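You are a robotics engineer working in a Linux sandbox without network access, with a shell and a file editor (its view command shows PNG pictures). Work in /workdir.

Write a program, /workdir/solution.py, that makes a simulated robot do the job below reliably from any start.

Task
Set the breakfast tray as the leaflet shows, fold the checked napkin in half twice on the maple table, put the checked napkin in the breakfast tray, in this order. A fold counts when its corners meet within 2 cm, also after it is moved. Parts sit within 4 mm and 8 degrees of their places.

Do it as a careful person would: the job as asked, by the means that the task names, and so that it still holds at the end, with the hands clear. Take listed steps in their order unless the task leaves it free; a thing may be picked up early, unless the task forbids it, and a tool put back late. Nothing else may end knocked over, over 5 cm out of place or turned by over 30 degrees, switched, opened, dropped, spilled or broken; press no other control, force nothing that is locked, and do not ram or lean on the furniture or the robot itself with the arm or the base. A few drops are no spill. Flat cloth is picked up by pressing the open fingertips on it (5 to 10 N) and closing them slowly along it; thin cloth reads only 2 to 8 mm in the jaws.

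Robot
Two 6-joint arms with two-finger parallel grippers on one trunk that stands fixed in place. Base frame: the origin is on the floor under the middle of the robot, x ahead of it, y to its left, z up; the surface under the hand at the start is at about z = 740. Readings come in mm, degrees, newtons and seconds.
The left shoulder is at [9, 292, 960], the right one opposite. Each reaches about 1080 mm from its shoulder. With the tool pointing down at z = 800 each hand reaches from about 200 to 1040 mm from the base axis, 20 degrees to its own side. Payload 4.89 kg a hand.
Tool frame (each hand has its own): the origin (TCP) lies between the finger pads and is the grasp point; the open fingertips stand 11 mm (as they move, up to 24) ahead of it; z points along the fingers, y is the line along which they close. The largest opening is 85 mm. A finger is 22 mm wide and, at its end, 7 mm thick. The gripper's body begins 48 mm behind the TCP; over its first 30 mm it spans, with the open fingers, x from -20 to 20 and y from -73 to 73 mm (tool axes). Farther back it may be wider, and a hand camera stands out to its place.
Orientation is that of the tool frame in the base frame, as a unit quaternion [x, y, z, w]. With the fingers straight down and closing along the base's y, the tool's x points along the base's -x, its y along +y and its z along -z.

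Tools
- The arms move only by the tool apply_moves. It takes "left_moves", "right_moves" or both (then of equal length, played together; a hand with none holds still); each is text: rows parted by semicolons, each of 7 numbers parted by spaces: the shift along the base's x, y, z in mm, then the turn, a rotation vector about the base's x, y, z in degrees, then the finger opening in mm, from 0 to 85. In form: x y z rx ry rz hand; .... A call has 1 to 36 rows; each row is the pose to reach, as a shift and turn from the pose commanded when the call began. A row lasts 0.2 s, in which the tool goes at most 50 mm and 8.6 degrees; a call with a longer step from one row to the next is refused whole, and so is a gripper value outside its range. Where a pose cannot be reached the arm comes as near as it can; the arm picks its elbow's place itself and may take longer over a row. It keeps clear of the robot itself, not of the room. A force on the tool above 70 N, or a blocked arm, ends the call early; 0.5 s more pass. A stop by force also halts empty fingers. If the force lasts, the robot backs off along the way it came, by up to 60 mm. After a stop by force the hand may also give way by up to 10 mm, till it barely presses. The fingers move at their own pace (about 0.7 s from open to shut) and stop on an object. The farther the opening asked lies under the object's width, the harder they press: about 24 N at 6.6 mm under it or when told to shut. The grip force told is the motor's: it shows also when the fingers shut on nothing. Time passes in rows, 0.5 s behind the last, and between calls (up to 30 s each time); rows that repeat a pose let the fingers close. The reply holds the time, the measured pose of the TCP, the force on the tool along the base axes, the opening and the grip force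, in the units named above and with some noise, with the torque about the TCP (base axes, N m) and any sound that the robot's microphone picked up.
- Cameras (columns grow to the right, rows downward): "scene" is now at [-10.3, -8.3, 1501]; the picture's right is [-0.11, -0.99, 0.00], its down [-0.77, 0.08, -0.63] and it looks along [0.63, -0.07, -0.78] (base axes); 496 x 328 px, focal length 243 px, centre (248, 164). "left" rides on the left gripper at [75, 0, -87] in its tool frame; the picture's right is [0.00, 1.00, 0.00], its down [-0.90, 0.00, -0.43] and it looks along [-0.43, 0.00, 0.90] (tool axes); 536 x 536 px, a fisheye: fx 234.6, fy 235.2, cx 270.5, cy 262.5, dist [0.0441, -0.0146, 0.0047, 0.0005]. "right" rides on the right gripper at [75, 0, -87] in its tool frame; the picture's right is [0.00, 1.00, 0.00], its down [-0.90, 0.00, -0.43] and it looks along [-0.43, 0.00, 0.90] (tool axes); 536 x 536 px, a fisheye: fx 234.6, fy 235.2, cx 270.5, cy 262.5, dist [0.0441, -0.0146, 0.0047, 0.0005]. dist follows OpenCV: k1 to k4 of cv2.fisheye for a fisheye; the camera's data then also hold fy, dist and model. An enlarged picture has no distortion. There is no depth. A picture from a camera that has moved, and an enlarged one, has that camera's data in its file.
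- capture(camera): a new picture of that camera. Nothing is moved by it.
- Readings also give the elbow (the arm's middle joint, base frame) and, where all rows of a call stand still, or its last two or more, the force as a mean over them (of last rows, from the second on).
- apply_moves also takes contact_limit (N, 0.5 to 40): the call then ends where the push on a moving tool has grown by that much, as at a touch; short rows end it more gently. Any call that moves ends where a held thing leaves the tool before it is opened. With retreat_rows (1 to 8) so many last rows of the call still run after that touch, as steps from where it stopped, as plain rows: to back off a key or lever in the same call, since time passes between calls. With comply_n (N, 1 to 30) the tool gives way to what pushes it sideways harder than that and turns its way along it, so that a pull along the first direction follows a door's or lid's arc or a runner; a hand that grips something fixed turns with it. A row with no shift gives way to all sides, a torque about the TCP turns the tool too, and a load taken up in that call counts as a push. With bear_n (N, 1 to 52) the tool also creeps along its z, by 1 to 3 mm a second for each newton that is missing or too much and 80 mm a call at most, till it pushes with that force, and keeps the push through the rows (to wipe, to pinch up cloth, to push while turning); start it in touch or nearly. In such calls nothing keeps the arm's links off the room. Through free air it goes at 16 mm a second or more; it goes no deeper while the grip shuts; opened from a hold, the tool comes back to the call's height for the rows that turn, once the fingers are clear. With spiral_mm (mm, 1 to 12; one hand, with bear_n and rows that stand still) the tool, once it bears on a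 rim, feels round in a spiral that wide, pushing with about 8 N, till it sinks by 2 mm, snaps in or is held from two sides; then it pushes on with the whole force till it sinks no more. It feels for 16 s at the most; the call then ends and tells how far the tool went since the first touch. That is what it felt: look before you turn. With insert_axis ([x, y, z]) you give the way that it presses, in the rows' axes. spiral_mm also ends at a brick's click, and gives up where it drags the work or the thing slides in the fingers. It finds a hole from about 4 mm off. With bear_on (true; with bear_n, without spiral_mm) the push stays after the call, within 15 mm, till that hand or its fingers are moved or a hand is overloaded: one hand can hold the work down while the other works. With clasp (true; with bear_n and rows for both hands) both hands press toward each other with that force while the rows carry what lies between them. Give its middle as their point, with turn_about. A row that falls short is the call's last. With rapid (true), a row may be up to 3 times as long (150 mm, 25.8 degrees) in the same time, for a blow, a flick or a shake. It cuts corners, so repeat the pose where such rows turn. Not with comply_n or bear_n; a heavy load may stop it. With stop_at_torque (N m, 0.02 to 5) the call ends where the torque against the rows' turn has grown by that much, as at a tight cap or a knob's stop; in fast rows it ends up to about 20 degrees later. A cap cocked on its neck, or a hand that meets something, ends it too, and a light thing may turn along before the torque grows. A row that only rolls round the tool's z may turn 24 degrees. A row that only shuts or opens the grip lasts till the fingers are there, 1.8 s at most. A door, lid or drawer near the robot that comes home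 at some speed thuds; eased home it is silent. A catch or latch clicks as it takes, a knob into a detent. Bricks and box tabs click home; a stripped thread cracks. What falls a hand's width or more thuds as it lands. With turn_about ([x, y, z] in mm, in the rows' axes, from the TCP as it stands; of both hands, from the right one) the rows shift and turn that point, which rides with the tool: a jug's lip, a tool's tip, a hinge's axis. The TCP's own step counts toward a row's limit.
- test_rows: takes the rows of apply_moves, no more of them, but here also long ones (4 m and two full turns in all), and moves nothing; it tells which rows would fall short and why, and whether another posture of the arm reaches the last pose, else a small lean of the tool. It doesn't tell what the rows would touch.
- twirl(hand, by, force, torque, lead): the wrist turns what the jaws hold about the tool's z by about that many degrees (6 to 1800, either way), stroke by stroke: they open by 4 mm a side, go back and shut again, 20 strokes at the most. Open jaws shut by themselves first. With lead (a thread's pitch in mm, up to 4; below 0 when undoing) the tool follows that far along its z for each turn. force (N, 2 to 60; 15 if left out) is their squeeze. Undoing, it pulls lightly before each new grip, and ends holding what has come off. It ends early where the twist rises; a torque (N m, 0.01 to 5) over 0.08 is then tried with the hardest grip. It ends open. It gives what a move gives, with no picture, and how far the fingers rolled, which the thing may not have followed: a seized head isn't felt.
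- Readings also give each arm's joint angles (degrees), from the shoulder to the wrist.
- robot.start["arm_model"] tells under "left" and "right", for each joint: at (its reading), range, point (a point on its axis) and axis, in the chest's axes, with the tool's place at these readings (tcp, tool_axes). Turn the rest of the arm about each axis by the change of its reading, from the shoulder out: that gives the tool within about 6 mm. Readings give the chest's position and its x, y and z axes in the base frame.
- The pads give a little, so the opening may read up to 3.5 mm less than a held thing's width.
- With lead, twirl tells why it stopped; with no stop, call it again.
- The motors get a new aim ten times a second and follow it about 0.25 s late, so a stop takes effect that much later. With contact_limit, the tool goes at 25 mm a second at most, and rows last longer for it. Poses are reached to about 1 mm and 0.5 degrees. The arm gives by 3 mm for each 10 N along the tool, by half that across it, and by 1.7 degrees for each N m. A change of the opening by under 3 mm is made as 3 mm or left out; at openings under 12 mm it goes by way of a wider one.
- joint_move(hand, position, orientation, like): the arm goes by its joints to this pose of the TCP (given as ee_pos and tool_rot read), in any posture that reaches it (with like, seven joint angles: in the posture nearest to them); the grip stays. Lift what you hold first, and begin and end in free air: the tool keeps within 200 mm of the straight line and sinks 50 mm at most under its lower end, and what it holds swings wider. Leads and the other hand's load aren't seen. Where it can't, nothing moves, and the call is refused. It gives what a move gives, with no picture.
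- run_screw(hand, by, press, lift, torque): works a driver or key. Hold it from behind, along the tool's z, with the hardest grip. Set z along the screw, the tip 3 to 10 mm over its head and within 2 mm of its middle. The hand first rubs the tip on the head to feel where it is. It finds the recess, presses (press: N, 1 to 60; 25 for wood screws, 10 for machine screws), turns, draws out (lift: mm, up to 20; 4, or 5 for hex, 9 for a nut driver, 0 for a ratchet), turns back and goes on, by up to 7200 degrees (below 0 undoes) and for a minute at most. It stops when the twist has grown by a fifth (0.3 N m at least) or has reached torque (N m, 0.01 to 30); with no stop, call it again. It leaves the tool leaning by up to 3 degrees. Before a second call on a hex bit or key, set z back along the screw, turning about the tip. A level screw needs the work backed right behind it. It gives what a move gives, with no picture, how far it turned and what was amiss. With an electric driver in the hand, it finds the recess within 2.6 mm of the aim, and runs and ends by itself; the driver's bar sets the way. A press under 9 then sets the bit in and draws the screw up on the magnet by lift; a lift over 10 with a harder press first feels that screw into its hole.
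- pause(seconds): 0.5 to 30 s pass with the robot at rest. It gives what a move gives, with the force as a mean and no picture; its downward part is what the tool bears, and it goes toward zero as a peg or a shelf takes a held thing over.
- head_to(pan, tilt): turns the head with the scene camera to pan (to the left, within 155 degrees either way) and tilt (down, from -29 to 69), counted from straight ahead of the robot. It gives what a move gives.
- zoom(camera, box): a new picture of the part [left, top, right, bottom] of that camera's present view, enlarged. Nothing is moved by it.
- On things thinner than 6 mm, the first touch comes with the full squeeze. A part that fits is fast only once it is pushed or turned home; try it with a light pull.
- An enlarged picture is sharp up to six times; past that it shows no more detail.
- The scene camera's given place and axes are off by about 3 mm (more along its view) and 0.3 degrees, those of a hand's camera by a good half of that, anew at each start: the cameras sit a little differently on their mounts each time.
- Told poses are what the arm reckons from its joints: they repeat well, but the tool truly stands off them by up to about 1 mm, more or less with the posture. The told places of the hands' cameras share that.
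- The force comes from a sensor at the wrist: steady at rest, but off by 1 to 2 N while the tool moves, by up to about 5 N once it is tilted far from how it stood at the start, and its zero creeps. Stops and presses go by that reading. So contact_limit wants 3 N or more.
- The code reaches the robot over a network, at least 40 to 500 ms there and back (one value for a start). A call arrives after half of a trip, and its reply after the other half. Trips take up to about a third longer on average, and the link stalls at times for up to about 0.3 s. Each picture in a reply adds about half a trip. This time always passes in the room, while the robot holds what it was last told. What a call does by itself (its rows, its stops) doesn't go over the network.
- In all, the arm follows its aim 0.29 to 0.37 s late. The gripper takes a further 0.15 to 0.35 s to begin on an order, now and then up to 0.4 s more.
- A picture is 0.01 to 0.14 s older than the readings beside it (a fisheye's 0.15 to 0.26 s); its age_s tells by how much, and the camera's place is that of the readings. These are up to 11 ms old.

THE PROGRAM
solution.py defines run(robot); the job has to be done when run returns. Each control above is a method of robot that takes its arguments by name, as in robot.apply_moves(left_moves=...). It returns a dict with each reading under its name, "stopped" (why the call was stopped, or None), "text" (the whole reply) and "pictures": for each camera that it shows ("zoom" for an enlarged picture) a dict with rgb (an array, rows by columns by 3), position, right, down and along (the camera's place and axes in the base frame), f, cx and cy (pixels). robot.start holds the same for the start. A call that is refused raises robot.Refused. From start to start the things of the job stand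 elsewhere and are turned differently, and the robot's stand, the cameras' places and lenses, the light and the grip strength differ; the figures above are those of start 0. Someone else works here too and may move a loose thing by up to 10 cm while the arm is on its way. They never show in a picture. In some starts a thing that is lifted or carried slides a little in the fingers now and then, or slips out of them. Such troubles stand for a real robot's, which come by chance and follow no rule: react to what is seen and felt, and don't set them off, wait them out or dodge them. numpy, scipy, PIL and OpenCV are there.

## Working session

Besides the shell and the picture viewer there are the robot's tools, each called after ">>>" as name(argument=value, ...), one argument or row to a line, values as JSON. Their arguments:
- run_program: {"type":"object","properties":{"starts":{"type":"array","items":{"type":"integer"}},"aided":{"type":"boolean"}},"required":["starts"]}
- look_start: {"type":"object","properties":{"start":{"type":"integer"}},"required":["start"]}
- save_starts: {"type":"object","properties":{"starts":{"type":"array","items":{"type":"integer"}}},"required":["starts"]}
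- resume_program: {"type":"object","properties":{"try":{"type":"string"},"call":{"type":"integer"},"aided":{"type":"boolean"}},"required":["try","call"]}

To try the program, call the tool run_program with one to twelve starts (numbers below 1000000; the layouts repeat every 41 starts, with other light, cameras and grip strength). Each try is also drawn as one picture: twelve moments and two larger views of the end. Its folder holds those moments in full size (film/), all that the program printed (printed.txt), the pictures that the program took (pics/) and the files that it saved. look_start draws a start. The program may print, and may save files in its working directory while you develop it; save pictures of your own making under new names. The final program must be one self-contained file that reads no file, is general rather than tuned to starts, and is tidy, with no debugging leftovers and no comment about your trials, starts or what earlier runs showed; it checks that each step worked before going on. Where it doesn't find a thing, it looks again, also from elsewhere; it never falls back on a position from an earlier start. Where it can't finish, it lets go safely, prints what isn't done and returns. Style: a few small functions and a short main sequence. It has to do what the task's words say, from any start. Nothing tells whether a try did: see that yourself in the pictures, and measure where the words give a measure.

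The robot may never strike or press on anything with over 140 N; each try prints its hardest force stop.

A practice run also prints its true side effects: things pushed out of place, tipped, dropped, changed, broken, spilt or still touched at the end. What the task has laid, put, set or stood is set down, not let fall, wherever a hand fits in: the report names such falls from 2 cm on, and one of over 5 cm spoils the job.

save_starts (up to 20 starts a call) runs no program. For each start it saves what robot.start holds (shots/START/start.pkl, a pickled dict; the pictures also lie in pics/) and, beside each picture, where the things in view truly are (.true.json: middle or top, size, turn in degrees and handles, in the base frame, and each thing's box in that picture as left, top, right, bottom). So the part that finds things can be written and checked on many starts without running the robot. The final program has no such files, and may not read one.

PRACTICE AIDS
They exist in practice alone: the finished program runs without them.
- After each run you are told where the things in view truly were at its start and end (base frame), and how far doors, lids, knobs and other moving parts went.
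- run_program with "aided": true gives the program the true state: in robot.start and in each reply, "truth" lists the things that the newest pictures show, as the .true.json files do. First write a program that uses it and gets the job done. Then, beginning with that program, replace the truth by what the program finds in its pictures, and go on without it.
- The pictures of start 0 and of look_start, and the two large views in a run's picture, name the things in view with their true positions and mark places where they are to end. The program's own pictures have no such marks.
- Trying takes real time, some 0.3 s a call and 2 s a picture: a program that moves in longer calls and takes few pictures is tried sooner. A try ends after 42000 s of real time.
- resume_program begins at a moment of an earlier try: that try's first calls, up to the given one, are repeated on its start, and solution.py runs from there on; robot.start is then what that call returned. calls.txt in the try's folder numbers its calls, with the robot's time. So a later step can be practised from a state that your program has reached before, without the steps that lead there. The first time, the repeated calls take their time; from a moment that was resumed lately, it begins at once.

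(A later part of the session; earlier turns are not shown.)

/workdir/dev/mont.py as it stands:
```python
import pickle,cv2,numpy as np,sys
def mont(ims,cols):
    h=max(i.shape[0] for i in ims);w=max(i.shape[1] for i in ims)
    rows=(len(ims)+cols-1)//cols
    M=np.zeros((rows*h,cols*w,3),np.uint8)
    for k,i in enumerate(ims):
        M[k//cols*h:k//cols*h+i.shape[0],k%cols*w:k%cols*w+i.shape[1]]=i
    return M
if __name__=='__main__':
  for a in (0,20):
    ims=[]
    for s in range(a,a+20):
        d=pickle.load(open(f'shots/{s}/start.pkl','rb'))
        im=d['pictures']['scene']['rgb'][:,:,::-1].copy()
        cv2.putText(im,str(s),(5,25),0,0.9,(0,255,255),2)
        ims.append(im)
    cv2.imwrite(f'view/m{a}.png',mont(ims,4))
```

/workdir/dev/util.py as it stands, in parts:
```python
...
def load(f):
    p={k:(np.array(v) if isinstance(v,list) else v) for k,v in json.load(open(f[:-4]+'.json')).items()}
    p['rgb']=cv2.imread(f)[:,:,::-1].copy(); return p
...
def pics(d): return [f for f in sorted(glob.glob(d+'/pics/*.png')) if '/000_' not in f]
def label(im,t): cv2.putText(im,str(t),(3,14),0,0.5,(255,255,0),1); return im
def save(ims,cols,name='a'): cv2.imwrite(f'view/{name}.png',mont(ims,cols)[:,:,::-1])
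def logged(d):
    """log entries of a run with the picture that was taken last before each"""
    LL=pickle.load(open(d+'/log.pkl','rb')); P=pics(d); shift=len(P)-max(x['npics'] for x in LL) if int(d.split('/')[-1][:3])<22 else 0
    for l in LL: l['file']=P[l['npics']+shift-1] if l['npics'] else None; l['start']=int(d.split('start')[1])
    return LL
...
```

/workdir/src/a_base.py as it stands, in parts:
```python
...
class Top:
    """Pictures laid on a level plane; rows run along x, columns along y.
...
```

```bash
cd /workdir; cat src/b_tray.py src/b2_set.py
```

```text
# ---------------------------------------------------------------- seeing the table, the trays and the parts

FLOOR = TABLE + 4.5     # floor of either tray
BLOCK = TABLE + 17      # top of the block with the holes
HOLES = ((-88.3, 21), (-22.5, 21), (37.9, 16), (93.4, 16))    # place along the row, radius
ROW = 120.9             # distance of the row from the tray's middle
EGG_RADII = (21.1, 24.7, 31.3)      # across, to the blunt end, to the point
EGG_SEAT = 25.0         # height of an egg's foot above that of its cup


@dataclass
class Tray:
    centre: np.ndarray
    yaw: float
    size: tuple = (250, 330)

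    def at(self, along, across):
        return self.centre + along * heading(self.yaw) + across * heading(self.yaw + 90)

    @property
    def middle(self):
        """The middle of the free floor beside the block."""
        return self.at(0, -39)

    def hole(self, k):
        return self.at(HOLES[k][0], ROW)

    def depth(self, xy):
        """How far a place lies inside the outline; below 0 outside."""
        offset = np.asarray(xy) - self.centre
        return np.minimum(self.size[0] / 2 - np.abs(offset @ heading(self.yaw)),
                          self.size[1] / 2 - np.abs(offset @ heading(self.yaw + 90)))


@dataclass
class Bench:
    front: np.ndarray   # middle of the table's front edge
    tray: Tray
    side: Tray
    seats: dict = field(default_factory=dict)   # where the part in each hole was last seen

    def note_seat(self, k, foot):
        self.seats[k] = foot
        self.tray.centre += (foot[:2] - self.tray.hole(k)) / 2

    @property
    def lane(self):
        """The place on the front edge behind which the napkin is folded."""
        return np.array([self.front[0], max(self.front[1] + 45, -60)])

    def ground(self, xy):
        return FLOOR if max(self.tray.depth(xy), self.side.depth(xy)) > 0 else TABLE

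    def free(self, xy, closing):
        """Whether both fingertips of a pinch come down on the table or on a tray's floor, clear of the rest."""
        tips = xy + np.outer((-24, 24), closing)
        depths = [tray.depth(tips) for tray in (self.tray, self.side)]
        return (tips[:, 0].min() > self.front[0] + 5 and all(d.max() < -16 or d.min() > 26 for d in depths)
                and min(dist(xy, self.tray.hole(k)) for k in range(4)) > 100)


@dataclass
class Kind:
    """A round part. It is gripped `waist` above its foot, `ahead` in front of the TCP."""
    name: str
    profile: tuple      # heights and radii of what shows
    width: float
    waist: float
    ahead: float
    clear: float        # least score of a sighting

    @property
    def height(self):
        return self.profile[-1][0]


CUP = Kind('egg cup', ((0, 19.5), (21, 19.5), (22, 22), (43.5, 24.5)), 49, 43, 0, 0.4)
EGG = Kind('egg', ((18, 20), (24, 21), (34, 20), (42, 17.3), (49, 12.8), (54, 6.3), (55.5, 1)), 41, 24.2, 15, 0.17)
SALT = Kind('salt shaker', ((0, 14.5), (56.5, 14.5)), 30, 44, 0, 0.06)
PEPPER = Kind('pepper shaker', SALT.profile, 30, 44, 0, 0.06)


def cells(top, radius):
    steps = np.arange(-int(radius / top.scale), int(radius / top.scale) + 1) * top.scale
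    return np.dstack(np.meshgrid(steps, steps, indexing='ij'))


def contrast(image, depth, band):
    """How much higher an image is just inside a shape than just outside; `depth` is 0 on its outline."""
    weight = depth * np.exp(-(depth / band) ** 2 / 2)
    weight /= np.where(weight > 0, weight[weight > 0].sum(), -weight[weight < 0].sum())
    return cv2.filter2D(np.asarray(image, np.float32), -1, weight.astype(np.float32))


def peaks(top, score, centre, radius, least):
    """The places near a centre where a score has a high point above `least`, the highest first."""
    high = np.argwhere((score == ndimage.maximum_filter(score, int(25 / top.scale))) & (score > least) & top.seen)
    found = []
    for cell in sorted(high, key=lambda cell: -score[tuple(cell)]):
        if dist(top.world(cell), centre[:2]) < radius:
            patch = cv2.getRectSubPix(np.asarray(score, np.float32), (5, 5), tuple(map(float, cell[::-1])))
            patch = cv2.resize(patch, (25, 25), interpolation=cv2.INTER_CUBIC)
            found.append(top.world(cell + (np.array(np.unravel_index(patch.argmax(), patch.shape)) - 12) / 5))
    return found


def see_rectangle(top, image, size, least):
    """The tray of a size inside whose outline an image is higher than outside."""
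    grid = cells(top, np.hypot(*size) / 2 + 30)

    def fit(yaw):
        score = contrast(image * top.seen, Tray(0, yaw, size).depth(grid) + 6, 8)
        return score.max(), yaw, np.unravel_index(score.argmax(), score.shape)

    rough = max(map(fit, range(0, 180, 4)))[1]
    score, yaw, cell = max(map(fit, np.arange(rough - 3, rough + 3.1, 0.5)))
    return Tray(top.world(cell), yaw, size) if score > least else None


def hole_score(top, k, band):
    return contrast(-top.light, HOLES[k][1] - np.linalg.norm(cells(top, 35), axis=-1), band)


def see_tray(top, known=None):
    """The breakfast tray: darker and redder than the table. Its holes tell which way round it is."""
    brown = np.clip(np.minimum(top.red * 14, -top.light * 3), 0, 1) * (top.yellow > -0.15)
    tray = see_rectangle(top, brown, (250, 330), 0.25)
    if tray is None or known:
        return tray and Tray(tray.centre, known.yaw + wrap(tray.yaw - known.yaw, 180))
    scores, shifts = [hole_score(top, k, 3) for k in range(4)], cells(top, 21).reshape(-1, 2)

    def fit(yaw):
        score = np.min([top.at(scores[k], Tray(tray.centre + shifts, yaw).hole(k)) for k in range(4)], 0)
        return score.max(), yaw, score.argmax()

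    _, yaw, k = max(fit(tray.yaw + half + turn) for half in (0, -180) for turn in range(-3, 4))
    return Tray(tray.centre + shifts[k], yaw)


def see_side_tray(top):
    grey = (top.yellow < -0.25) & (np.abs(top.red + 0.25) < 0.15) & (top.light < -0.2)
    return see_rectangle(top, grey, (280, 330), 0.35)


def see_front(top):
    """The middle of the table's front edge; the wood that is seen begins with the front face below it."""
    wood = (top.seen & (np.abs(top.red) < 0.2) & (np.abs(top.yellow) < 0.2) & (top.light > -0.8))
    wood = largest(morph(wood, cv2.MORPH_OPEN, 15 / top.scale))
    columns = wood.sum(0) * top.scale > 150
    front = np.median(wood.argmax(0)[columns])
    rows = wood[int(front + 200 / top.scale):int(front + 750 / top.scale)]
    return top.world((front - 0.5, np.median(rows.argmax(1)))) + (10, 648)


def silhouette(top, profile, foot):
    heights = np.linspace(profile[0][0], profile[-1][0], 20)
    sizes = (top.eye[2] - top.z) / (top.eye[2] - foot[2] - heights)
    grid = cells(top, 75)
    return np.max([radius * size - np.linalg.norm(grid - (foot[:2] - top.eye[:2]) * (size - 1), axis=-1)
                   for radius, size in zip(np.interp(heights, *np.transpose(profile)), sizes)], 0)


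def dot_rings(top):
    """Responds to the six holes in a shaker's cap."""
    level = np.log(blur(top.rgb[..., 1], 0.4 / top.scale) + 8)
    disc = cv2.getStructuringElement(cv2.MORPH_ELLIPSE, (2 * int(2.5 / top.scale) + 1,) * 2)
    dots = blur(cv2.morphologyEx(level, cv2.MORPH_BLACKHAT, disc), 0.5 / top.scale)

    def ring(first):
        shifts = (5.5 / top.scale * heading(a) for a in range(first, first + 360, 60))
        return [cv2.warpAffine(dots, np.array([[1, 0, b], [0, 1, a]]), dots.shape[::-1]) for a, b in shifts]

    return np.max([np.min(ring(a), 0) - np.mean(ring(a + 30), 0) for a in range(0, 60, 10)], 0)


def is_white(picture, xy, foot):
    """Tells the salt from the pepper by the side that faces the camera."""
    facing = bearing(picture['position'][:2] - xy)
    side = [(*(xy + 15 * heading(facing + a)), foot + z) for a in (-25, 0, 25) for z in (18, 25, 32)]
    cap = [(*(xy + 10 * heading(a)), foot + SALT.height) for a in range(0, 360, 45)]
    levels = [ndimage.map_coordinates(picture['rgb'][..., 2], project(picture, p).T[::-1], order=0) for p in (side, cap)]
    return np.median(levels[0]) > 0.7 * np.median(levels[1])


def see_shapes(picture, kind, foot, radius, scale=0.5):
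    """The feet of the upright parts of a kind's shape within `radius` of `foot`."""
    shaker = kind in (SALT, PEPPER)
    top = Top([picture], foot, radius + 55, foot[2] + (kind.height if shaker else kind.waist), scale)
    if shaker:
        score = dot_rings(top)
    else:
        tint = -top.red - top.yellow if kind is CUP else top.red
        score = contrast(tint, silhouette(top, kind.profile, foot), 3 * scale)
    score = np.where(morph(top.seen, cv2.MORPH_ERODE, 30 / scale), score, 0)
    return [np.array([*xy, foot[2]]) for xy in peaks(top, score, foot, radius, kind.clear)]


def see_parts(picture, kind, foot, radius, scale=0.5):
    return [seen for seen in see_shapes(picture, kind, foot, radius, scale)
            if kind not in (SALT, PEPPER) or is_white(picture, seen[:2], seen[2]) == (kind is SALT)]


def see_hole(picture, k, xy, radius):
    top = Top([picture], xy, radius + 32, BLOCK, 0.4)
    return next(iter(peaks(top, hole_score(top, k, 0.8), xy, radius, 0.25)), None)


def egg_outline(eye, centre, axis):
    """Points of an egg's outline as a camera sees it, and the outward directions there."""
    view = unit(centre - eye)
    side, turn = unit(np.cross(view, (0, 0, 1))), np.linspace(0, 2 * np.pi, 90, endpoint=False)[:, None]
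    normal = np.cos(turn) * side + np.sin(turn) * np.cross(side, view) - view * 23 / dist(centre, eye)
    across, rise = EGG_RADII[0], normal @ axis
    length = np.where(rise > 0, EGG_RADII[2], EGG_RADII[1])
    point = across ** 2 * normal + ((length ** 2 - across ** 2) * rise)[:, None] * axis
    return centre + point / np.sqrt((point * normal).sum(1))[:, None], normal


def first_edges(picture, tint, points, normals, reach):
    """For lines that start inside a plain shape: how far from their points the shape ends, and whether it does."""
    steps = np.arange(-reach - 0.5, reach + 0.6, 0.125)
    cells = project(picture, points[:, None] + steps[:, None] * normals[:, None]) - 0.5
    lines = cv2.remap(tint, *np.moveaxis(cells, -1, 0).astype(np.float32), cv2.INTER_LINEAR)
    slope = np.linalg.norm(lines[:, 8:] - lines[:, :-8], axis=2)
    edge = (slope == ndimage.maximum_filter1d(slope, 9)) & (slope > 0.06)
    return steps[edge.argmax(1) + 4], edge.any(1)


def fit_egg(pictures, tints, guess, axis, rim):
    """Fit an egg's outline above a rim; tells the share of it that lies on edges, the egg's centre and its axis."""
    def outlines(state):
        return [egg_outline(picture['position'], centre, unit(state[:3]))
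                for picture, centre in zip(pictures, state[3:].reshape(-1, 3))]

    def misfit(state):
        gaps = [((points - edges) * normals).sum(1)[valid] for (points, normals), (edges, valid) in zip(outlines(state), seen)]
        return np.concatenate([*gaps, 0.1 * (state[:3] - start[:3]), 0.03 * (state[3:] - start[3:])])

    state = start = np.r_[axis, np.tile(guess, len(pictures))]
    for reach, play in ((8, 2), (6, 1), (4, 0.4), (2, 0.15), (1, 0.08)):
        seen, count = [], 0
        for picture, tint, (points, normals) in zip(pictures, tints, outlines(state)):
            offsets, found = first_edges(picture, tint, points, normals, reach)
            seen.append((points + offsets[:, None] * normals, found & (points[:, 2] > rim + 1)))
            count += np.sum(points[:, 2] > rim + 1)
        state = least_squares(misfit, state, loss='cauchy', f_scale=play, max_nfev=25).x
    return np.sum(np.abs(misfit(state)[:-len(state)]) < 0.15) / max(count, 80), state[3:].reshape(-1, 3).mean(0), unit(state[:3])


def see_egg(pictures, guess, rim):
    """The centre of an egg in its cup, and its slant from the upright in degrees along x and y."""
    levels = [np.log(blur(picture['rgb'], 1.2) + 8) for picture in pictures]
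    tints = [2 * level - 1.65 * level.mean(2, keepdims=True) for level in levels]
    starts = [(0, (0, 0, 1)), (6, (0, 0, -1))]
    starts += [(rise, (*(side * heading(a)), up)) for rise, side, up in ((0, 0.3, 0.95), (8, 1, 0)) for a in range(0, 360, 60)]
    fits = []
    for rise, axis in starts:
        fits.append(fit_egg(pictures, tints, guess + (0, 0, rise), axis, rim))
        share, centre, axis = max(fits, key=lambda fit: fit[0])
        if share > 0.9 and len(fits) > 1:
            break
    return (centre, unit(axis[:2]) * np.degrees(np.arccos(axis[2]))) if share > 0.5 else None


# ---------------------------------------------------------------- setting the tray

MIDDLE = np.array([740.0, -150.0])      # about the middle of the table
PATCHES = [(x, y) for x in (530, 930) for y in (-580, -180, 220)]
LOOK = 150.0                # distance from which the hand looks at a part or a hole
RIM = FLOOR + CUP.height    # height of an egg cup's rim
SQUEEZE = 5.5               # the fingers are told to close this much beyond a part's width


def park(rig):
    rig.travel(**{hand: [pose(z=max(HIGH, rig.position(hand)[2])), pose(PARK[hand], HIGH, 0, 0, 0)] for hand in HANDS})


def survey(rig, pan=-10):
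    """Enlarged pictures of the whole table, with the hands out of the way."""
    park(rig)
    rig.robot.head_to(pan=pan, tilt=50)
    rig.capture('scene')
    return [rig.zoom('scene', xy, 215) for xy in PATCHES]


def find_bench(rig):
    """The table's front edge and the two trays, and the pictures that show them."""
    for pan in (-10, -25, 5):
        pictures = survey(rig, pan)
        top = Top(pictures, MIDDLE, 700, TABLE + 10, 3.0)
        tray, side = see_tray(top), see_side_tray(top)
        if tray and side:
            return Bench(see_front(Top(pictures, MIDDLE, 700, TABLE, 3.0)), tray, side), pictures
    raise Trouble('the two trays are not to be seen')


def find_tray_again(rig, bench):
    for pan in (-10, -25):
        tray = see_tray(Top(survey(rig, pan), MIDDLE, 700, TABLE + 10, 3.0), bench.tray)
        if tray:
            bench.tray = tray
            return
    raise Trouble('the breakfast tray is not to be seen')


def outward(xy):
    return bearing(xy[:2] - ARM_BASE['right'])


def stretch(xy):
    """How far the right arm has to reach for a place."""
    return dist(xy[:2], ARM_BASE['right'])


def inward(way, distance=120):
    """A way point drawn toward the right arm's base, clear of the leaflet and of the end of its reach."""
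    return np.r_[way[:2] - distance * heading(outward(way)), way[2:]]


def glance(rig, point, half=70):
    rig.robot.pause(seconds=0.5)
    return rig.zoom('right', point, half, point[2])


def calibrate(rig, bench):
    """See one hole from two sides. That tells how the cameras sit on their mounts and where the tray truly is."""
    for _ in range(3):
        k = min(range(4), key=lambda k: stretch(bench.tray.hole(k)))
        hole, seen, turns = np.array([*bench.tray.hole(k), BLOCK]), [], []
        for turn in (60, -60):
            rig.travel(right=inward(aim(hole, LOOK, outward(hole) + turn, 0, 70), max(0.0, stretch(hole) - 860)))
            seen.append(see_hole(glance(rig, hole), k, hole[:2], 30))
            turns.append(rig.rotation('right').as_matrix()[:2, :2])
        if all(xy is not None for xy in seen) and dist(*seen) < 11:
            rig.offset['right'][:2] = np.linalg.solve(turns[0] - turns[1], seen[1] - seen[0])
            rig.offset['scene'][:2] = seen[0] + turns[0] @ rig.offset['right'][:2] - hole[:2]
            bench.tray.centre += rig.offset['scene'][:2]
            return
        find_tray_again(rig, bench)
    raise Trouble('the holes of the breakfast tray are not to be seen')


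def find_part(rig, bench, kind, count, barren):
    """The foot of the nearest of `count` loose parts of a kind, away from the `barren` places.

    It is looked for on the side tray first, then all over the table.
    """
    elsewhere = [bench.front + (x, y) for y in (0, -250, 250, -500, 500) for x in (370, 130, 610)]
    for k, xy in enumerate([bench.side.centre] * 2 + elsewhere):
        if k == 1:
            park(rig)
        feet = see_parts(rig.zoom('scene', xy, 160, FLOOR + 30), kind, np.array([*xy, FLOOR]), 190, 0.8)
        feet = [foot[:2] for foot in feet if foot[0] > bench.front[0] + 20 and all(dist(foot[:2], p) > 35 for p in barren)]
        if feet:
            xy = min(feet[:count], key=stretch)
            return np.array([*xy, bench.ground(xy)])
    raise Trouble(f'no loose {kind.name} is to be seen')


def grips(rig, kind):
    return rig.grip['right'] < kind.width - 3.5 < rig.width('right') < max(kind.width, kind.height) + 3


def pick_up(rig, kind, foot, yaw, tilt):
    waist = foot + (0, 0, kind.waist)
    rig.move(step=45, right=aim(waist, kind.ahead + 42, yaw, tilt))
    if not rig.move(contact_limit=6, right=aim(waist, kind.ahead, yaw, tilt)):
        rig.move(right=pose(grip=kind.width - SQUEEZE))
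    return grips(rig, kind)


def backed(rig, distance):
    """The right hand's way point that far back along its fingers."""
    way = rig.pose('right')
    way[:3] -= attitude(way).apply([0, 0, distance])
    return way


def withdraw(rig, kind):
    rig.move(right=pose(grip=max(kind.width, rig.width('right')) + 10))
    rig.move(right=backed(rig, LOOK - 15))


def carry(rig, point, yaw, tilt):
    """Lift the held part and take it to where the hand looks at a place."""
    lift, hover = np.array([0, 0, 25, 0, 0, 0, 0]), aim(point, LOOK, yaw, tilt)
    first = [rig.pose('right') + lift, backed(rig, 90) + lift] if rig.position('right')[2] < 860 else []
    rig.insist(step=45, right=[*first, inward(hover), hover])


def lower(rig, kind, foot, yaw, tilt):
    """Lower the held part to a place, feeling for the hole where it lands on the rim; tells where it got down."""
    def above(height):
        return aim(foot + (0, 0, kind.waist + height), kind.ahead, yaw, tilt)

    def offset():
        return rig.position('right') - above(0)[:3]

    rig.insist(step=45, right=[above(60), above(30)])
    rig.move(contact_limit=4, right=above(-12))
    if kind is not EGG and offset()[2] > 4:
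        rig.move(contact_limit=8, right=above(-3))
    if kind is not EGG and offset()[2] > 6:
        rig.move(right=[pose(), pose()], bear_n=8, spiral_mm=4, insert_axis=[0, 0, -1])
    return foot + offset() * (1, 1, 0) if offset()[2] < (16 if kind is EGG else 9) else None


def see_seat(rig, bench, kind, k, yaw, tilt):
    """Carry the held part over its hole; tells where its foot is to go, if the hole, or the cup in it, is seen."""
    point = np.array([*bench.tray.hole(k), RIM if kind is EGG else BLOCK])
    carry(rig, point, yaw, tilt)
    picture = glance(rig, point)
    if kind is not EGG:
        xy = see_hole(picture, k, point[:2], 18)
        return None if xy is None else np.array([*xy, FLOOR])
    for cup in see_parts(picture, CUP, np.r_[point[:2], FLOOR], 18):
        return (bench.seats[k] if dist(cup, bench.seats[k]) < 5 else cup) + (0, 0, EGG_SEAT)
    return None


def look_at_egg(rig, centre, turns):
    pictures = []
    for turn in turns:
        rig.travel(right=[pose(z=max(rig.position('right')[2], 885)), aim(centre, 85, outward(centre) + turn, 30, 85)])
        pictures.append(glance(rig, centre, 45))
    rig.move(right=pose(z=910))
    return see_egg(pictures, centre, RIM)


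def turn_egg(rig, centre, slant):
    """Grip an egg just above its cup's rim and take back its slant, as far as the hand can swing."""
    angle, out = min(np.linalg.norm(slant) - 3, 38), outward(centre)
    yaw = out + 30 + wrap(bearing(slant) - out - 30, 180)
    swings = np.outer(np.array([0, angle]) - min(angle / 2, 5), unit(slant))
    swings += heading(out) * max(0.0, (stretch(centre) - 912) / 4.4 - (swings @ heading(out)).min())
    before, after = swings @ np.transpose([heading(yaw), heading(yaw + 90)])
    depth = max(1.5, centre[2] - RIM - 0.8 - np.radians(np.abs(before)) @ (11, 24))

    def around(swing, height, grip=KEEP):
        return aim(centre + (0, 0, height), finger_length(EGG.width) - depth, yaw, swing[0], grip, swing[1])

    rig.travel(right=inward(around(before, 85, EGG.width + 9), 20))
    rig.move(step=35, right=around(before, 25))
    rig.move(contact_limit=4, right=around(before, 0))
    rig.move(right=pose(grip=EGG.width - SQUEEZE))
    if grips(rig, EGG):
        rig.move(right=[around(before, 1.5 + angle / 5), around(after, 1.5 + angle / 5)])
        rig.move(step=3, contact_limit=3, right=around(after, 0))
    rig.move(right=pose(grip=EGG.width + 9))
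    rig.move(right=[backed(rig, 35), inward(backed(rig, 70), 20)])


def sits(rig, kind, foot):
    """Where a part is seen to sit, if it is at its place.

    An egg rolls against its cup's wall, and is turned till it is upright enough.
    """
    waist = foot + (0, 0, kind.waist)
    if kind is not EGG:
        return next(iter(see_shapes(glance(rig, waist), kind, foot, 6)), None)
    for allowed in (6.5, 7, 7.2, 7.4, 7.6, 7.8, *[8] * 8):
        seen = look_at_egg(rig, waist, (-10, 70)) or look_at_egg(rig, waist, (45, -35))
        if seen is None or np.linalg.norm(seen[1]) < allowed:
            return seen and foot
        centre, slant = seen
        centre[2] = max(waist[2], centre[2] - 1.5) if np.linalg.norm(slant) > 40 else waist[2]
        turn_egg(rig, centre, slant)
    raise Trouble('an egg does not stay upright in its cup')


def put_in(rig, bench, kind, k, tilt):
    """Lower the held part into hole `k`, or into the cup there; tells where its foot is, if it went in."""
    for again in (False, True):
        if again:
            find_tray_again(rig, bench)
        row = easy_yaw('right', bench.tray.hole(k), bench.tray.yaw)
        yaw = float(np.clip(outward(bench.tray.hole(k)), row - 45, row + 45))
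        seat = see_seat(rig, bench, kind, k, yaw, tilt)
        if not grips(rig, kind):
            break
        if seat is not None:
            return lower(rig, kind, seat, yaw, tilt)
    return None


def set_part(rig, bench, kind, k, count):
    """Put one of `count` loose parts of a kind in its place and see that it sits there."""
    barren = [bench.tray.hole(i) for i in range(4)]
    for skew in (0, 0, 0, 35, -35, 70, 0):
        guess = find_part(rig, bench, kind, count, barren)
        tilt = float(np.clip((max(stretch(guess), stretch(bench.tray.hole(k)) + 10) - 875) / 4.6, 0, 33))
        yaw = outward(guess) + skew * (1 - tilt / 40)
        rig.travel(right=aim(guess + (0, 0, kind.waist), LOOK, yaw, tilt, kind.width + 24))
        feet = see_parts(glance(rig, guess + (0, 0, kind.waist)), kind, guess, 32)
        if not feet:
            barren.append(guess[:2])
        seat = put_in(rig, bench, kind, k, tilt) if feet and pick_up(rig, kind, feet[0], yaw, tilt) else None
        if seat is None and grips(rig, kind):
            carry(rig, feet[0] + (0, 0, kind.waist), yaw, tilt)
            lower(rig, kind, feet[0], yaw, tilt)
        withdraw(rig, kind)
        seat = None if seat is None else sits(rig, kind, seat)
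        if seat is not None:
            bench.note_seat(k, seat)
            return rig.travel(right=inward(rig.pose('right')))
        park(rig)
    raise Trouble(f'a {kind.name} is not in its place')


def set_tray(rig, bench):
    """As on the leaflet: a cup in each wide hole, an egg in each cup, then the salt, and the pepper at the end."""
    calibrate(rig, bench)
    far, near = sorted((0, 1), key=lambda k: -stretch(bench.tray.hole(k)))
    for kind, k, count in ((CUP, far, 2), (CUP, near, 1), (EGG, far, 2), (EGG, near, 1), (SALT, 2, 1), (PEPPER, 3, 1)):
        set_part(rig, bench, kind, k, count)
```

```bash
cd /workdir; cat dev/close.py dev/hooks.py dev/dbg.py dev/util.py; ls runs/027_start0 | head -50; ls runs/027_start0/pics | wc -l
```

```text
import sys; sys.path.insert(0,'dev'); sys.path.insert(0,'.')
from util import *; import solution as S
# usage: close.py RUN size cols tagregex start:t0-t1 ... : the close-ups with the true corners
no,Z,cols,rx=sys.argv[1],int(sys.argv[2]),int(sys.argv[3]),sys.argv[4]; ims=[]
for a in sys.argv[5:]:
    s,_,r=a.partition(':'); t0,t1=map(int,(r or '0-9999').split('-'))
    for l in logged(f'runs/{no}_start{s}'):
        if not re.fullmatch(rx,l['tag']) or not t0<=l['t']<=t1: continue
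        p=load(l['file']); im=p['rgb'].copy(); C=np.array(l['N']['own_corners']); uv=S.project(p,C)
        k=Z/max(im.shape[:2]); im=cv2.resize(im,None,fx=k,fy=k,interpolation=cv2.INTER_AREA); im=np.clip(im*(200/np.percentile(im,97)),0,255).astype(np.uint8)
        for j,q in enumerate(uv*k):
            if np.abs(q).max()<2*Z: cv2.circle(im,tuple(int(v) for v in q),3,[(255,0,0),(0,200,0),(0,0,255),(255,0,255)][j],-1)
        o=np.zeros((Z,Z,3),np.uint8); o[:im.shape[0],:im.shape[1]]=im; ims.append(label(o,f"{s} {l['tag']} t{l['t']:.0f}"))
save(ims,cols)


import pickle, time, builtins
LOG = []; T0 = time.time(); TRUTH = {}
def print(*a, **k):
    with open('log.txt', 'a') as f: builtins.print(*a, **k, file=f)
class Spy:
    def __init__(s, robot): s._r = robot; s.start = robot.start; s.Refused = robot.Refused; s.calls = 0; s.latest = []; s.keep(robot.start); s.npics = 0
    def resumed(s):
        s.start = dict(s._r.start); s.start['pictures'] = {c: s.capture(camera=c)['pictures'][c] for c in ('left', 'right', 'scene')}; return s
    def keep(s, r):
        if r.get('pictures') and r.get('truth') is not None: s.latest = r['truth']
        for t in r.get('truth') or []: TRUTH[t['name'] + ('_top' if 'top' in t else '')] = t
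    def __getattr__(s, name):
        def call(**kw):
            r = getattr(s._r, name)(**kw); s.calls += 1; s.keep(r); s.npics += name in ('zoom', 'capture')
            if name == 'apply_moves' and r['stopped'] and 'contact_limit' not in kw: print(f' [STOP call {s.calls}: {str(r["stopped"])[:70]}]', end='')
            if name == 'test_rows' and 'fall short' in r['text']: print(' [short:', r['text'][:110].replace('hand would fall short', '').replace('\n', ' '), ']', end='')
            return r
        return call
def note(rig, tag, **kw):
    N = TRUTH.get('checked napkin')
    LOG.append(dict(tag=tag, call=rig.robot.calls, npics=rig.robot.npics, t=rig.reply['time_s'], N=N, pose={h: rig.pose(h) for h in HANDS}, w={h: rig.width(h) for h in HANDS}, **kw))
    pickle.dump(LOG, open('log.pkl', 'wb')); return N
def snap_tips(rig, hand, tag):
    rig.zoom(hand, rig.position(hand)[:2], 60, rig.position(hand)[2] - 20); note(rig, tag, hand=hand)
_see = see_cloth; VIEWS = []
def see_cloth(pictures, centre, half, **kw):
    c = _see(pictures, centre, half, **kw)
    name = f'v{len(VIEWS):02d}.png'; VIEWS.append(name)
    cv2.imwrite(name, draw(c, TRUTH.get('checked napkin'), name=name[:3], top=c.top if c else Top(pictures, centre, half, **kw))[:, :, ::-1])
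    return c
def gaps(N):
    C = np.array(N['own_corners']); return [round(dist(C[i], C[j])) for i, j in ((0, 1), (1, 2), (2, 3), (3, 0), (0, 2), (1, 3))]
def true_bench():
    tb, b = TRUTH['maple table_top']['top'], TRUTH['breakfast tray']; g = TRUTH.get('grey side tray', dict(centre=[tb[0] + 15, tb[1] + 228], yaw=-90))
    return Bench(np.array([tb[0] - 400, tb[1]]), Tray(np.array(b['centre'][:2]), b['yaw']), Tray(np.array(g['centre'][:2]), g['yaw'], (280, 330)))
def stage(rig, tag, **kw):
    N = note(rig, tag, view=len(VIEWS) - 1, **kw); print(f'\n{tag} v{len(VIEWS) - 1} call {rig.robot.calls} t {rig.reply["time_s"]:.0f} real {time.time() - T0:.0f} open {N["lies_open"]} top {N["top_z"] - 740:.0f}', gaps(N), end=''); return N

def report(rig, tag, xy, half):
    cloth = look_down(rig, xy, half); N = stage(rig, tag)
    if cloth: C, stray = cloth.box(); print(' box', [round(dist(C[k].tip, C[k - 1].tip)) for k in range(2)], f'stray {stray:.0f} z', (np.array(N['own_corners'])[:, 2] - 740).round().astype(int).tolist(), end='')
    return cloth
def spy(name, after, before=None):
    f = globals()[name]
    def g(*a, **k):
        if before: before(*a, **k)
        r = f(*a, **k); after(r, *a, **k); return r
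    globals()[name] = g


def draw(c, N=None, pts=(), name='', top=None):
    top = top or c.top
    im = top.rgb.astype(np.uint8).copy()
    px = lambda q: tuple(int(round(v)) for v in ((np.asarray(q[:2]) - top.origin) / top.scale)[::-1])
    if c is not None:
        cv2.drawContours(im, cv2.findContours(c.mask.astype(np.uint8), 0, 1)[0], -1, (0, 0, 255), 1)
        for h in c.hems:
            cv2.line(im, px(h.start), px(h.end), (0, 200, 0), 2)
        for q in c.corners: cv2.circle(im, px(q.tip), 7, (255, 0, 255) if q.flaw < WHOLE else (0, 255, 255), 2)
    for q in (N['own_corners'] if N else []): cv2.circle(im, px(q), 3, (255, 0, 0), -1)
    for q in pts: cv2.drawMarker(im, px(q), (0, 0, 0), 0, 14, 2)
    im = im[::-1, ::-1].copy(); cv2.putText(im, name, (3, 18), 0, 0.6, (0, 0, 255), 2); return im
import json,glob,cv2,numpy as np,pickle,re,sys,os
sys.path.insert(0,os.path.dirname(__file__))
from mont import mont
def load(f):
    p={k:(np.array(v) if isinstance(v,list) else v) for k,v in json.load(open(f[:-4]+'.json')).items()}
    p['rgb']=cv2.imread(f)[:,:,::-1].copy(); return p
def runs(no): return sorted(glob.glob(f'runs/{no}_*'),key=lambda d:int(re.findall(r'\d+',d)[-1]))
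def pics(d): return [f for f in sorted(glob.glob(d+'/pics/*.png')) if '/000_' not in f]
def label(im,t): cv2.putText(im,str(t),(3,14),0,0.5,(255,255,0),1); return im
def save(ims,cols,name='a'): cv2.imwrite(f'view/{name}.png',mont(ims,cols)[:,:,::-1])
def logged(d):
    """log entries of a run with the picture that was taken last before each"""
    LL=pickle.load(open(d+'/log.pkl','rb')); P=pics(d); shift=len(P)-max(x['npics'] for x in LL) if int(d.split('/')[-1][:3])<22 else 0
    for l in LL: l['file']=P[l['npics']+shift-1] if l['npics'] else None; l['start']=int(d.split('start')[1])
    return LL
def calibrated(l):
    from scipy.spatial.transform import Rotation
    p=load(l['file'])
    if p['position'][2]<1400 and 'offset' in l:
        q=l['pose']['right']; p['position']=p['position']+Rotation.from_euler('ZXY',[q[3],q[5],180-q[4]],degrees=True).apply(l['offset'])
    return p
calls.txt
film
film.png
log.pkl
log.txt
pics
printed.txt
solution.py
v00.png
v01.png
v02.png
v03.png
v04.png
v05.png
v06.png
v07.png
v08.png
v09.png
v10.png
v11.png
v12.png
v13.png
v14.png
v15.png
v16.png
v17.png
v18.png
v19.png
v20.png
v21.png
v22.png
v23.png
v24.png
v25.png
v26.png
272
```

```bash
cd /workdir; cat > dev/t_curl.py <<'E'
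import sys; sys.path.insert(0,'dev'); sys.path.insert(0,'.')
from util import *; import solution as S
# usage: t_curl.py RUN start:t ... : for the fold made at time t: trailing corners, held corner, and result, enlarged
no=sys.argv[1]; ims=[]
def crop(pictures,xy,C,t,half=45,z=742):
    top=S.Top(pictures,xy,half,z,0.36); im=top.rgb.copy(); im=np.clip(im*(215/np.percentile(im,97)),0,255).astype(np.uint8)
    e=top.eye
    for j,c in enumerate(C):
        q=e[:2]+(c[:2]-e[:2])*(e[2]-z)/(e[2]-c[2]); q=(q-top.origin)/top.scale
        if np.abs(q).max()<1000: cv2.circle(im,(int(q[1]),int(q[0])),3,[(255,0,0),(0,200,0),(0,0,255),(255,0,255)][j],-1)
    return label(im[::-1,::-1].copy(),t)
for a in sys.argv[2:]:
    s,t=a.split(':'); d=f'runs/{no}_start{s}'; L=logged(d); P=pics(d)
    k=min((i for i,l in enumerate(L) if l['tag']=='held'),key=lambda i:abs(L[i]['t']-float(t)))
    h=L[k-1]; C=np.array(h['N']['own_corners']); low=sorted(np.argsort(C[:,2])[:2],key=lambda i:-C[i,1])
    for j,i in enumerate(low): ims.append(crop([load(P[h['npics']-2+j])],C[i,:2],C,f'{s} trail'+'LR'[j]))
    c=next(l for l in L[k:] if l['tag']=='check'); C=np.array(c['N']['own_corners']); pp=[load(f) for f in P[c['npics']-4:c['npics']]]
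    l=L[k]; CC=np.array(l['N']['own_corners']); ims.append(crop([load(l['file'])],CC[low[0],:2],CC,'heldL'))
    for j,i in enumerate(low): ims.append(crop(pp,C[i,:2],C,'after'+'LR'[j]))
save(ims,5)
E
python dev/t_curl.py 027 0:576 5:533 20:357 22:504 25:327 13:539
```

```text
(no output)
```

View /workdir/view/a.png

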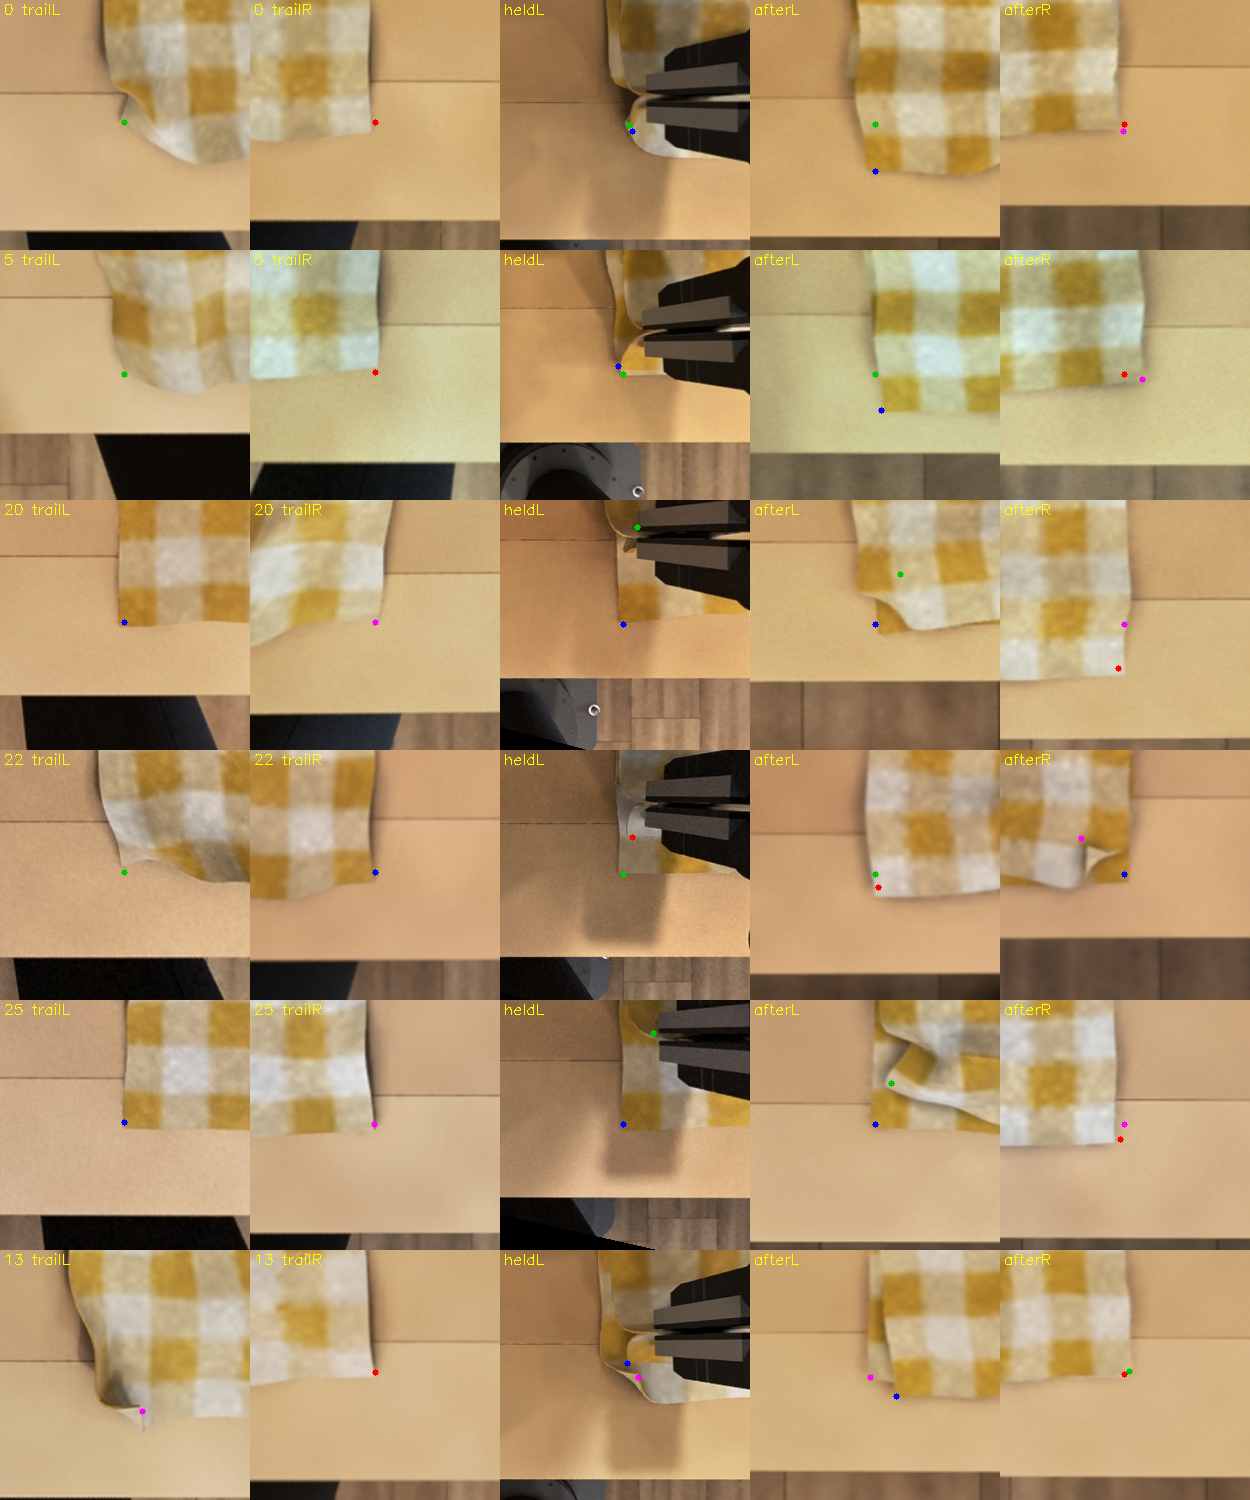

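```bash
cd /workdir; cat > dev/t_curl2.py <<'E'
import sys; sys.path.insert(0,'dev'); sys.path.insert(0,'.')
from util import *; import solution as S
# usage: t_curl2.py RUN start:idx ... : history of one corner over the looks
no=sys.argv[1]; rows=[]
def crop(pictures,xy,C,t,half=45,z=742):
    top=S.Top(pictures,xy,half,z,0.5); im=top.rgb.copy(); im=np.clip(im*(215/max(1,np.percentile(im,97))),0,255).astype(np.uint8)
    e=top.eye
    for j,c in enumerate(C):
        q=e[:2]+(c[:2]-e[:2])*(e[2]-z)/(e[2]-c[2]); q=(q-top.origin)/top.scale
        if np.abs(q).max()<1000: cv2.circle(im,(int(q[1]),int(q[0])),3,[(255,0,0),(0,200,0),(0,0,255),(255,0,255)][j],-1)
    return label(im[::-1,::-1].copy(),t)
ims=[]
for a in sys.argv[2:]:
    s,i,t1=a.split(':'); i=int(i); d=f'runs/{no}_start{s}'; L=logged(d); P=pics(d); row=[]; last=None
    for l in L:
        if l['tag'] in('look','check') and l['t']<=float(t1):
            C=np.array(l['N']['own_corners'])
            if last is not None and np.abs(C-last).max()<3: continue
            last=C; row.append(crop([load(f) for f in P[l['npics']-4:l['npics']]],C[i,:2],C,f"{s} t{l['t']:.0f} z{C[i,2]-740:.0f}"))
    row=row[-8:]; ims+=row+[np.zeros_like(row[0])]*(8-len(row))
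save(ims,8)
E
python dev/t_curl2.py 027 20:1:366 29:1:399 25:1:336 22:3:513 0:1:585 5:1:543 13:3:549 33:1:689
```

```text
(no output)
```

View /workdir/view/a.png

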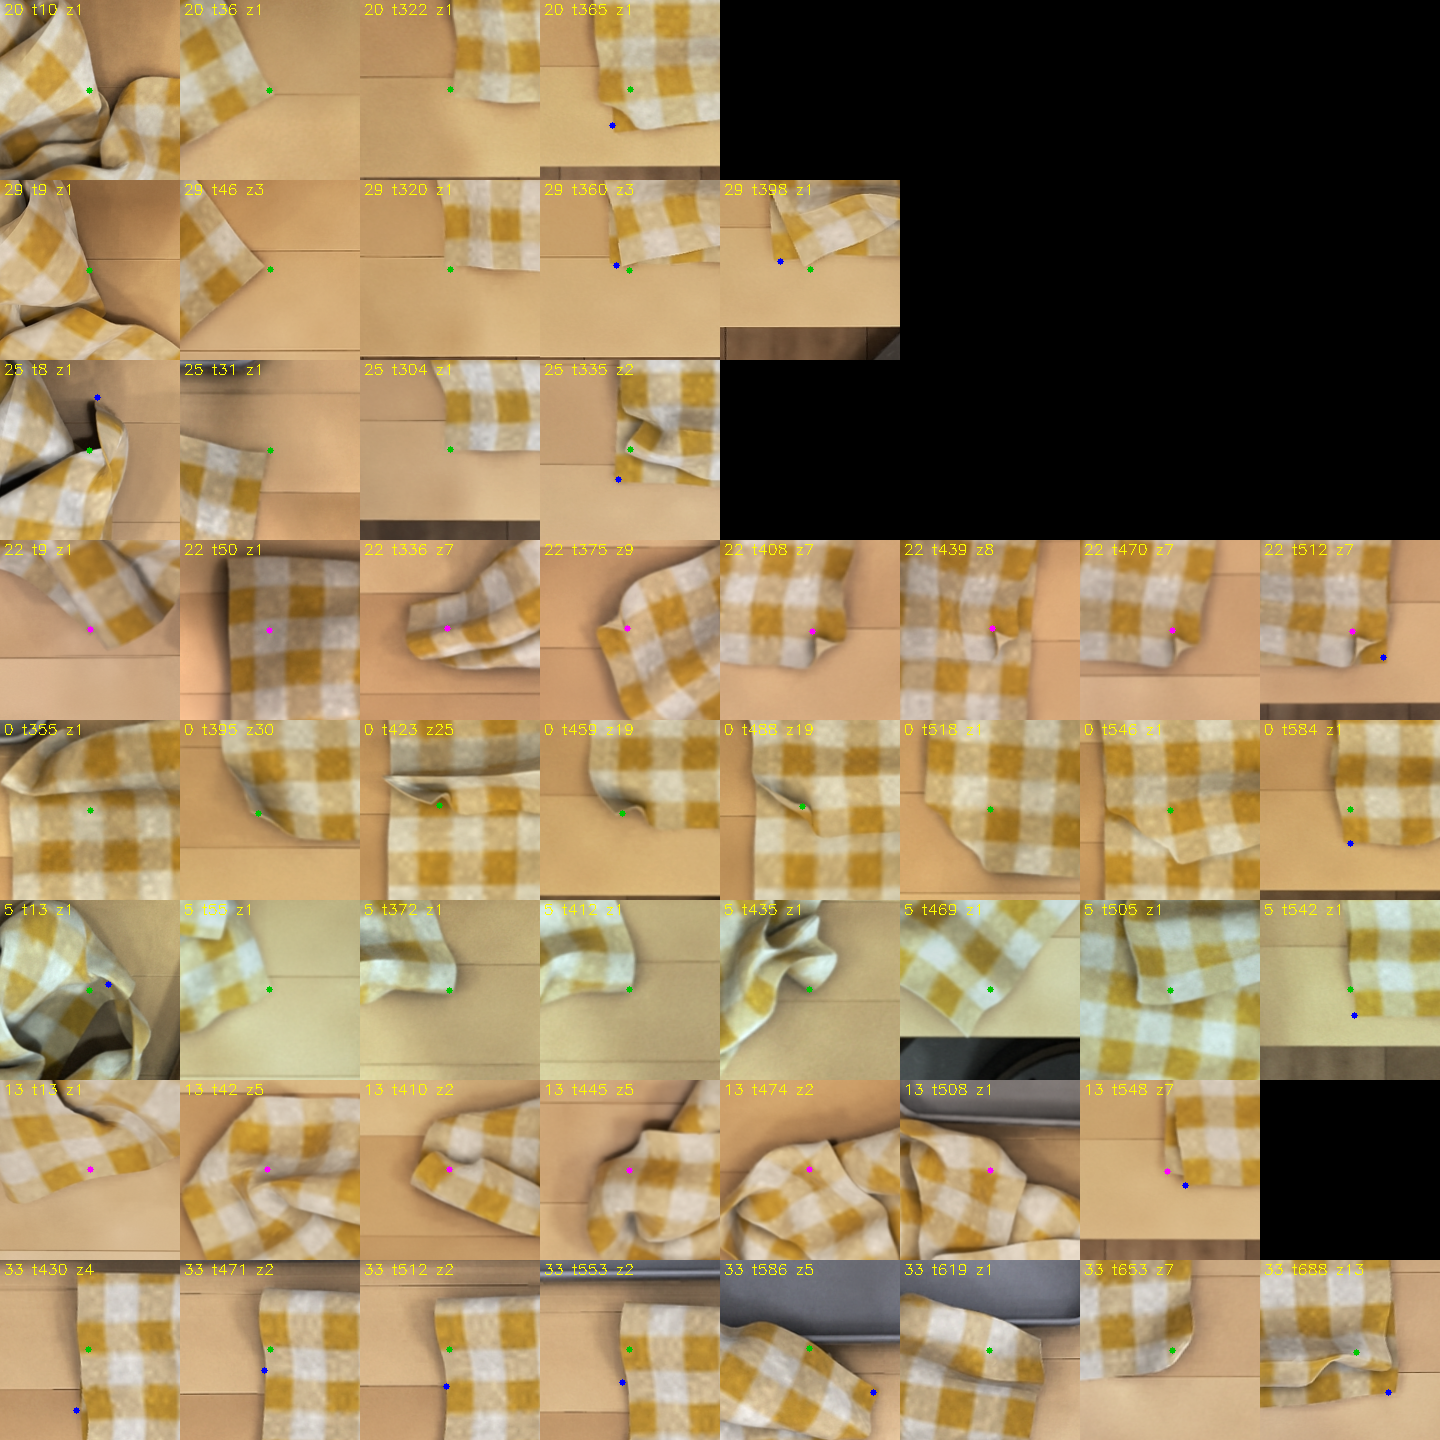

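```bash
cd /workdir; cat dev/mkcache.py dev/tops.py dev/views.py; python dev/mkcache.py 027; python - <<'E'
import cv2,numpy as np,sys
sys.path.insert(0,'dev'); from util import *
ims=[cv2.imread(f'runs/027_start{s}/v{v:02d}.png')[:,:,::-1] for s,v in ((25,6),(20,6),(29,6),(29,10),(29,14),(33,9))]
save([cv2.resize(i,(500,500)) for i in ims],3)
E
```

```text
import sys; sys.path.insert(0,'dev'); from cache_views import *
# usage: mkcache.py RUN : tops and masks of all looks -> /tmp/tops_RUN.pkl
out=[]
for d,l,P,c,half in looks(sys.argv[1]):
    top=S.Top(P,c,half); m=S.cloth_mask(top)
    if m is None or m.sum()<1500: continue
    t=dict(top.__dict__); t['rgb']=t['rgb'].astype(np.uint8)
    for k in('light','red','yellow'): t[k]=t[k].astype(np.float16)
    out.append(dict(start=d.split('start')[1],view=l['view'],tag=l['tag'],N=l['N'],top=t,mask=m,half=half,centre=c))
pickle.dump(out,open(f'/tmp/tops_{sys.argv[1]}.pkl','wb')); print(len(out))
import sys; sys.path.insert(0,'dev'); sys.path.insert(0,'.')
from util import *; import solution as S
def cloths(no, whole=True, tags=('look',)):
    for e in pickle.load(open(f'/tmp/tops_{no}.pkl','rb')):
        if e['tag'] not in tags: continue
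        top=S.Top.__new__(S.Top); top.__dict__.update({k:(v.astype(np.float32) if isinstance(v,np.ndarray) and v.dtype==np.float16 else v) for k,v in e['top'].items()})
        c=S.Cloth(top,e['mask'])
        if whole and np.abs(c.outline-e['centre']).max()>e['half']-6: continue
        yield e,c
def bench_of(start):
    S.TRUTH.clear()
    for t in json.load(open(f"shots/{start}/pics/000_scene.true.json"))['things']: S.TRUTH[t['name']+('_top' if 'top' in t else '')]=t
    return S.true_bench()
import sys; sys.path.insert(0,'dev')
from util import *
# usage: views.py RUNNO size cols tags(comma) [starts...]  : the top views of those stages, a row a start ('+' before the tags: no row breaks)
no,S,cols,tags=sys.argv[1],int(sys.argv[2]),int(sys.argv[3]),sys.argv[4]; only=sys.argv[5:]; ims=[]
for d in runs(no):
    s=d.split('start')[1]
    if only and s not in only or not os.path.exists(d+'/log.pkl'): continue
    row=[label(cv2.resize(cv2.imread(f"{d}/v{l['view']:02d}.png")[:,:,::-1],(S,S),interpolation=cv2.INTER_AREA),f"     {s} {l['tag']}") for l in pickle.load(open(d+'/log.pkl','rb')) if l['tag'] in tags.strip('+').split(',') and 'view' in l]
    ims+=row+[np.zeros((S,S,3),np.uint8)]*(-len(row)%cols if tags[0]!='+' else 0)
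save(ims,cols)
190
```

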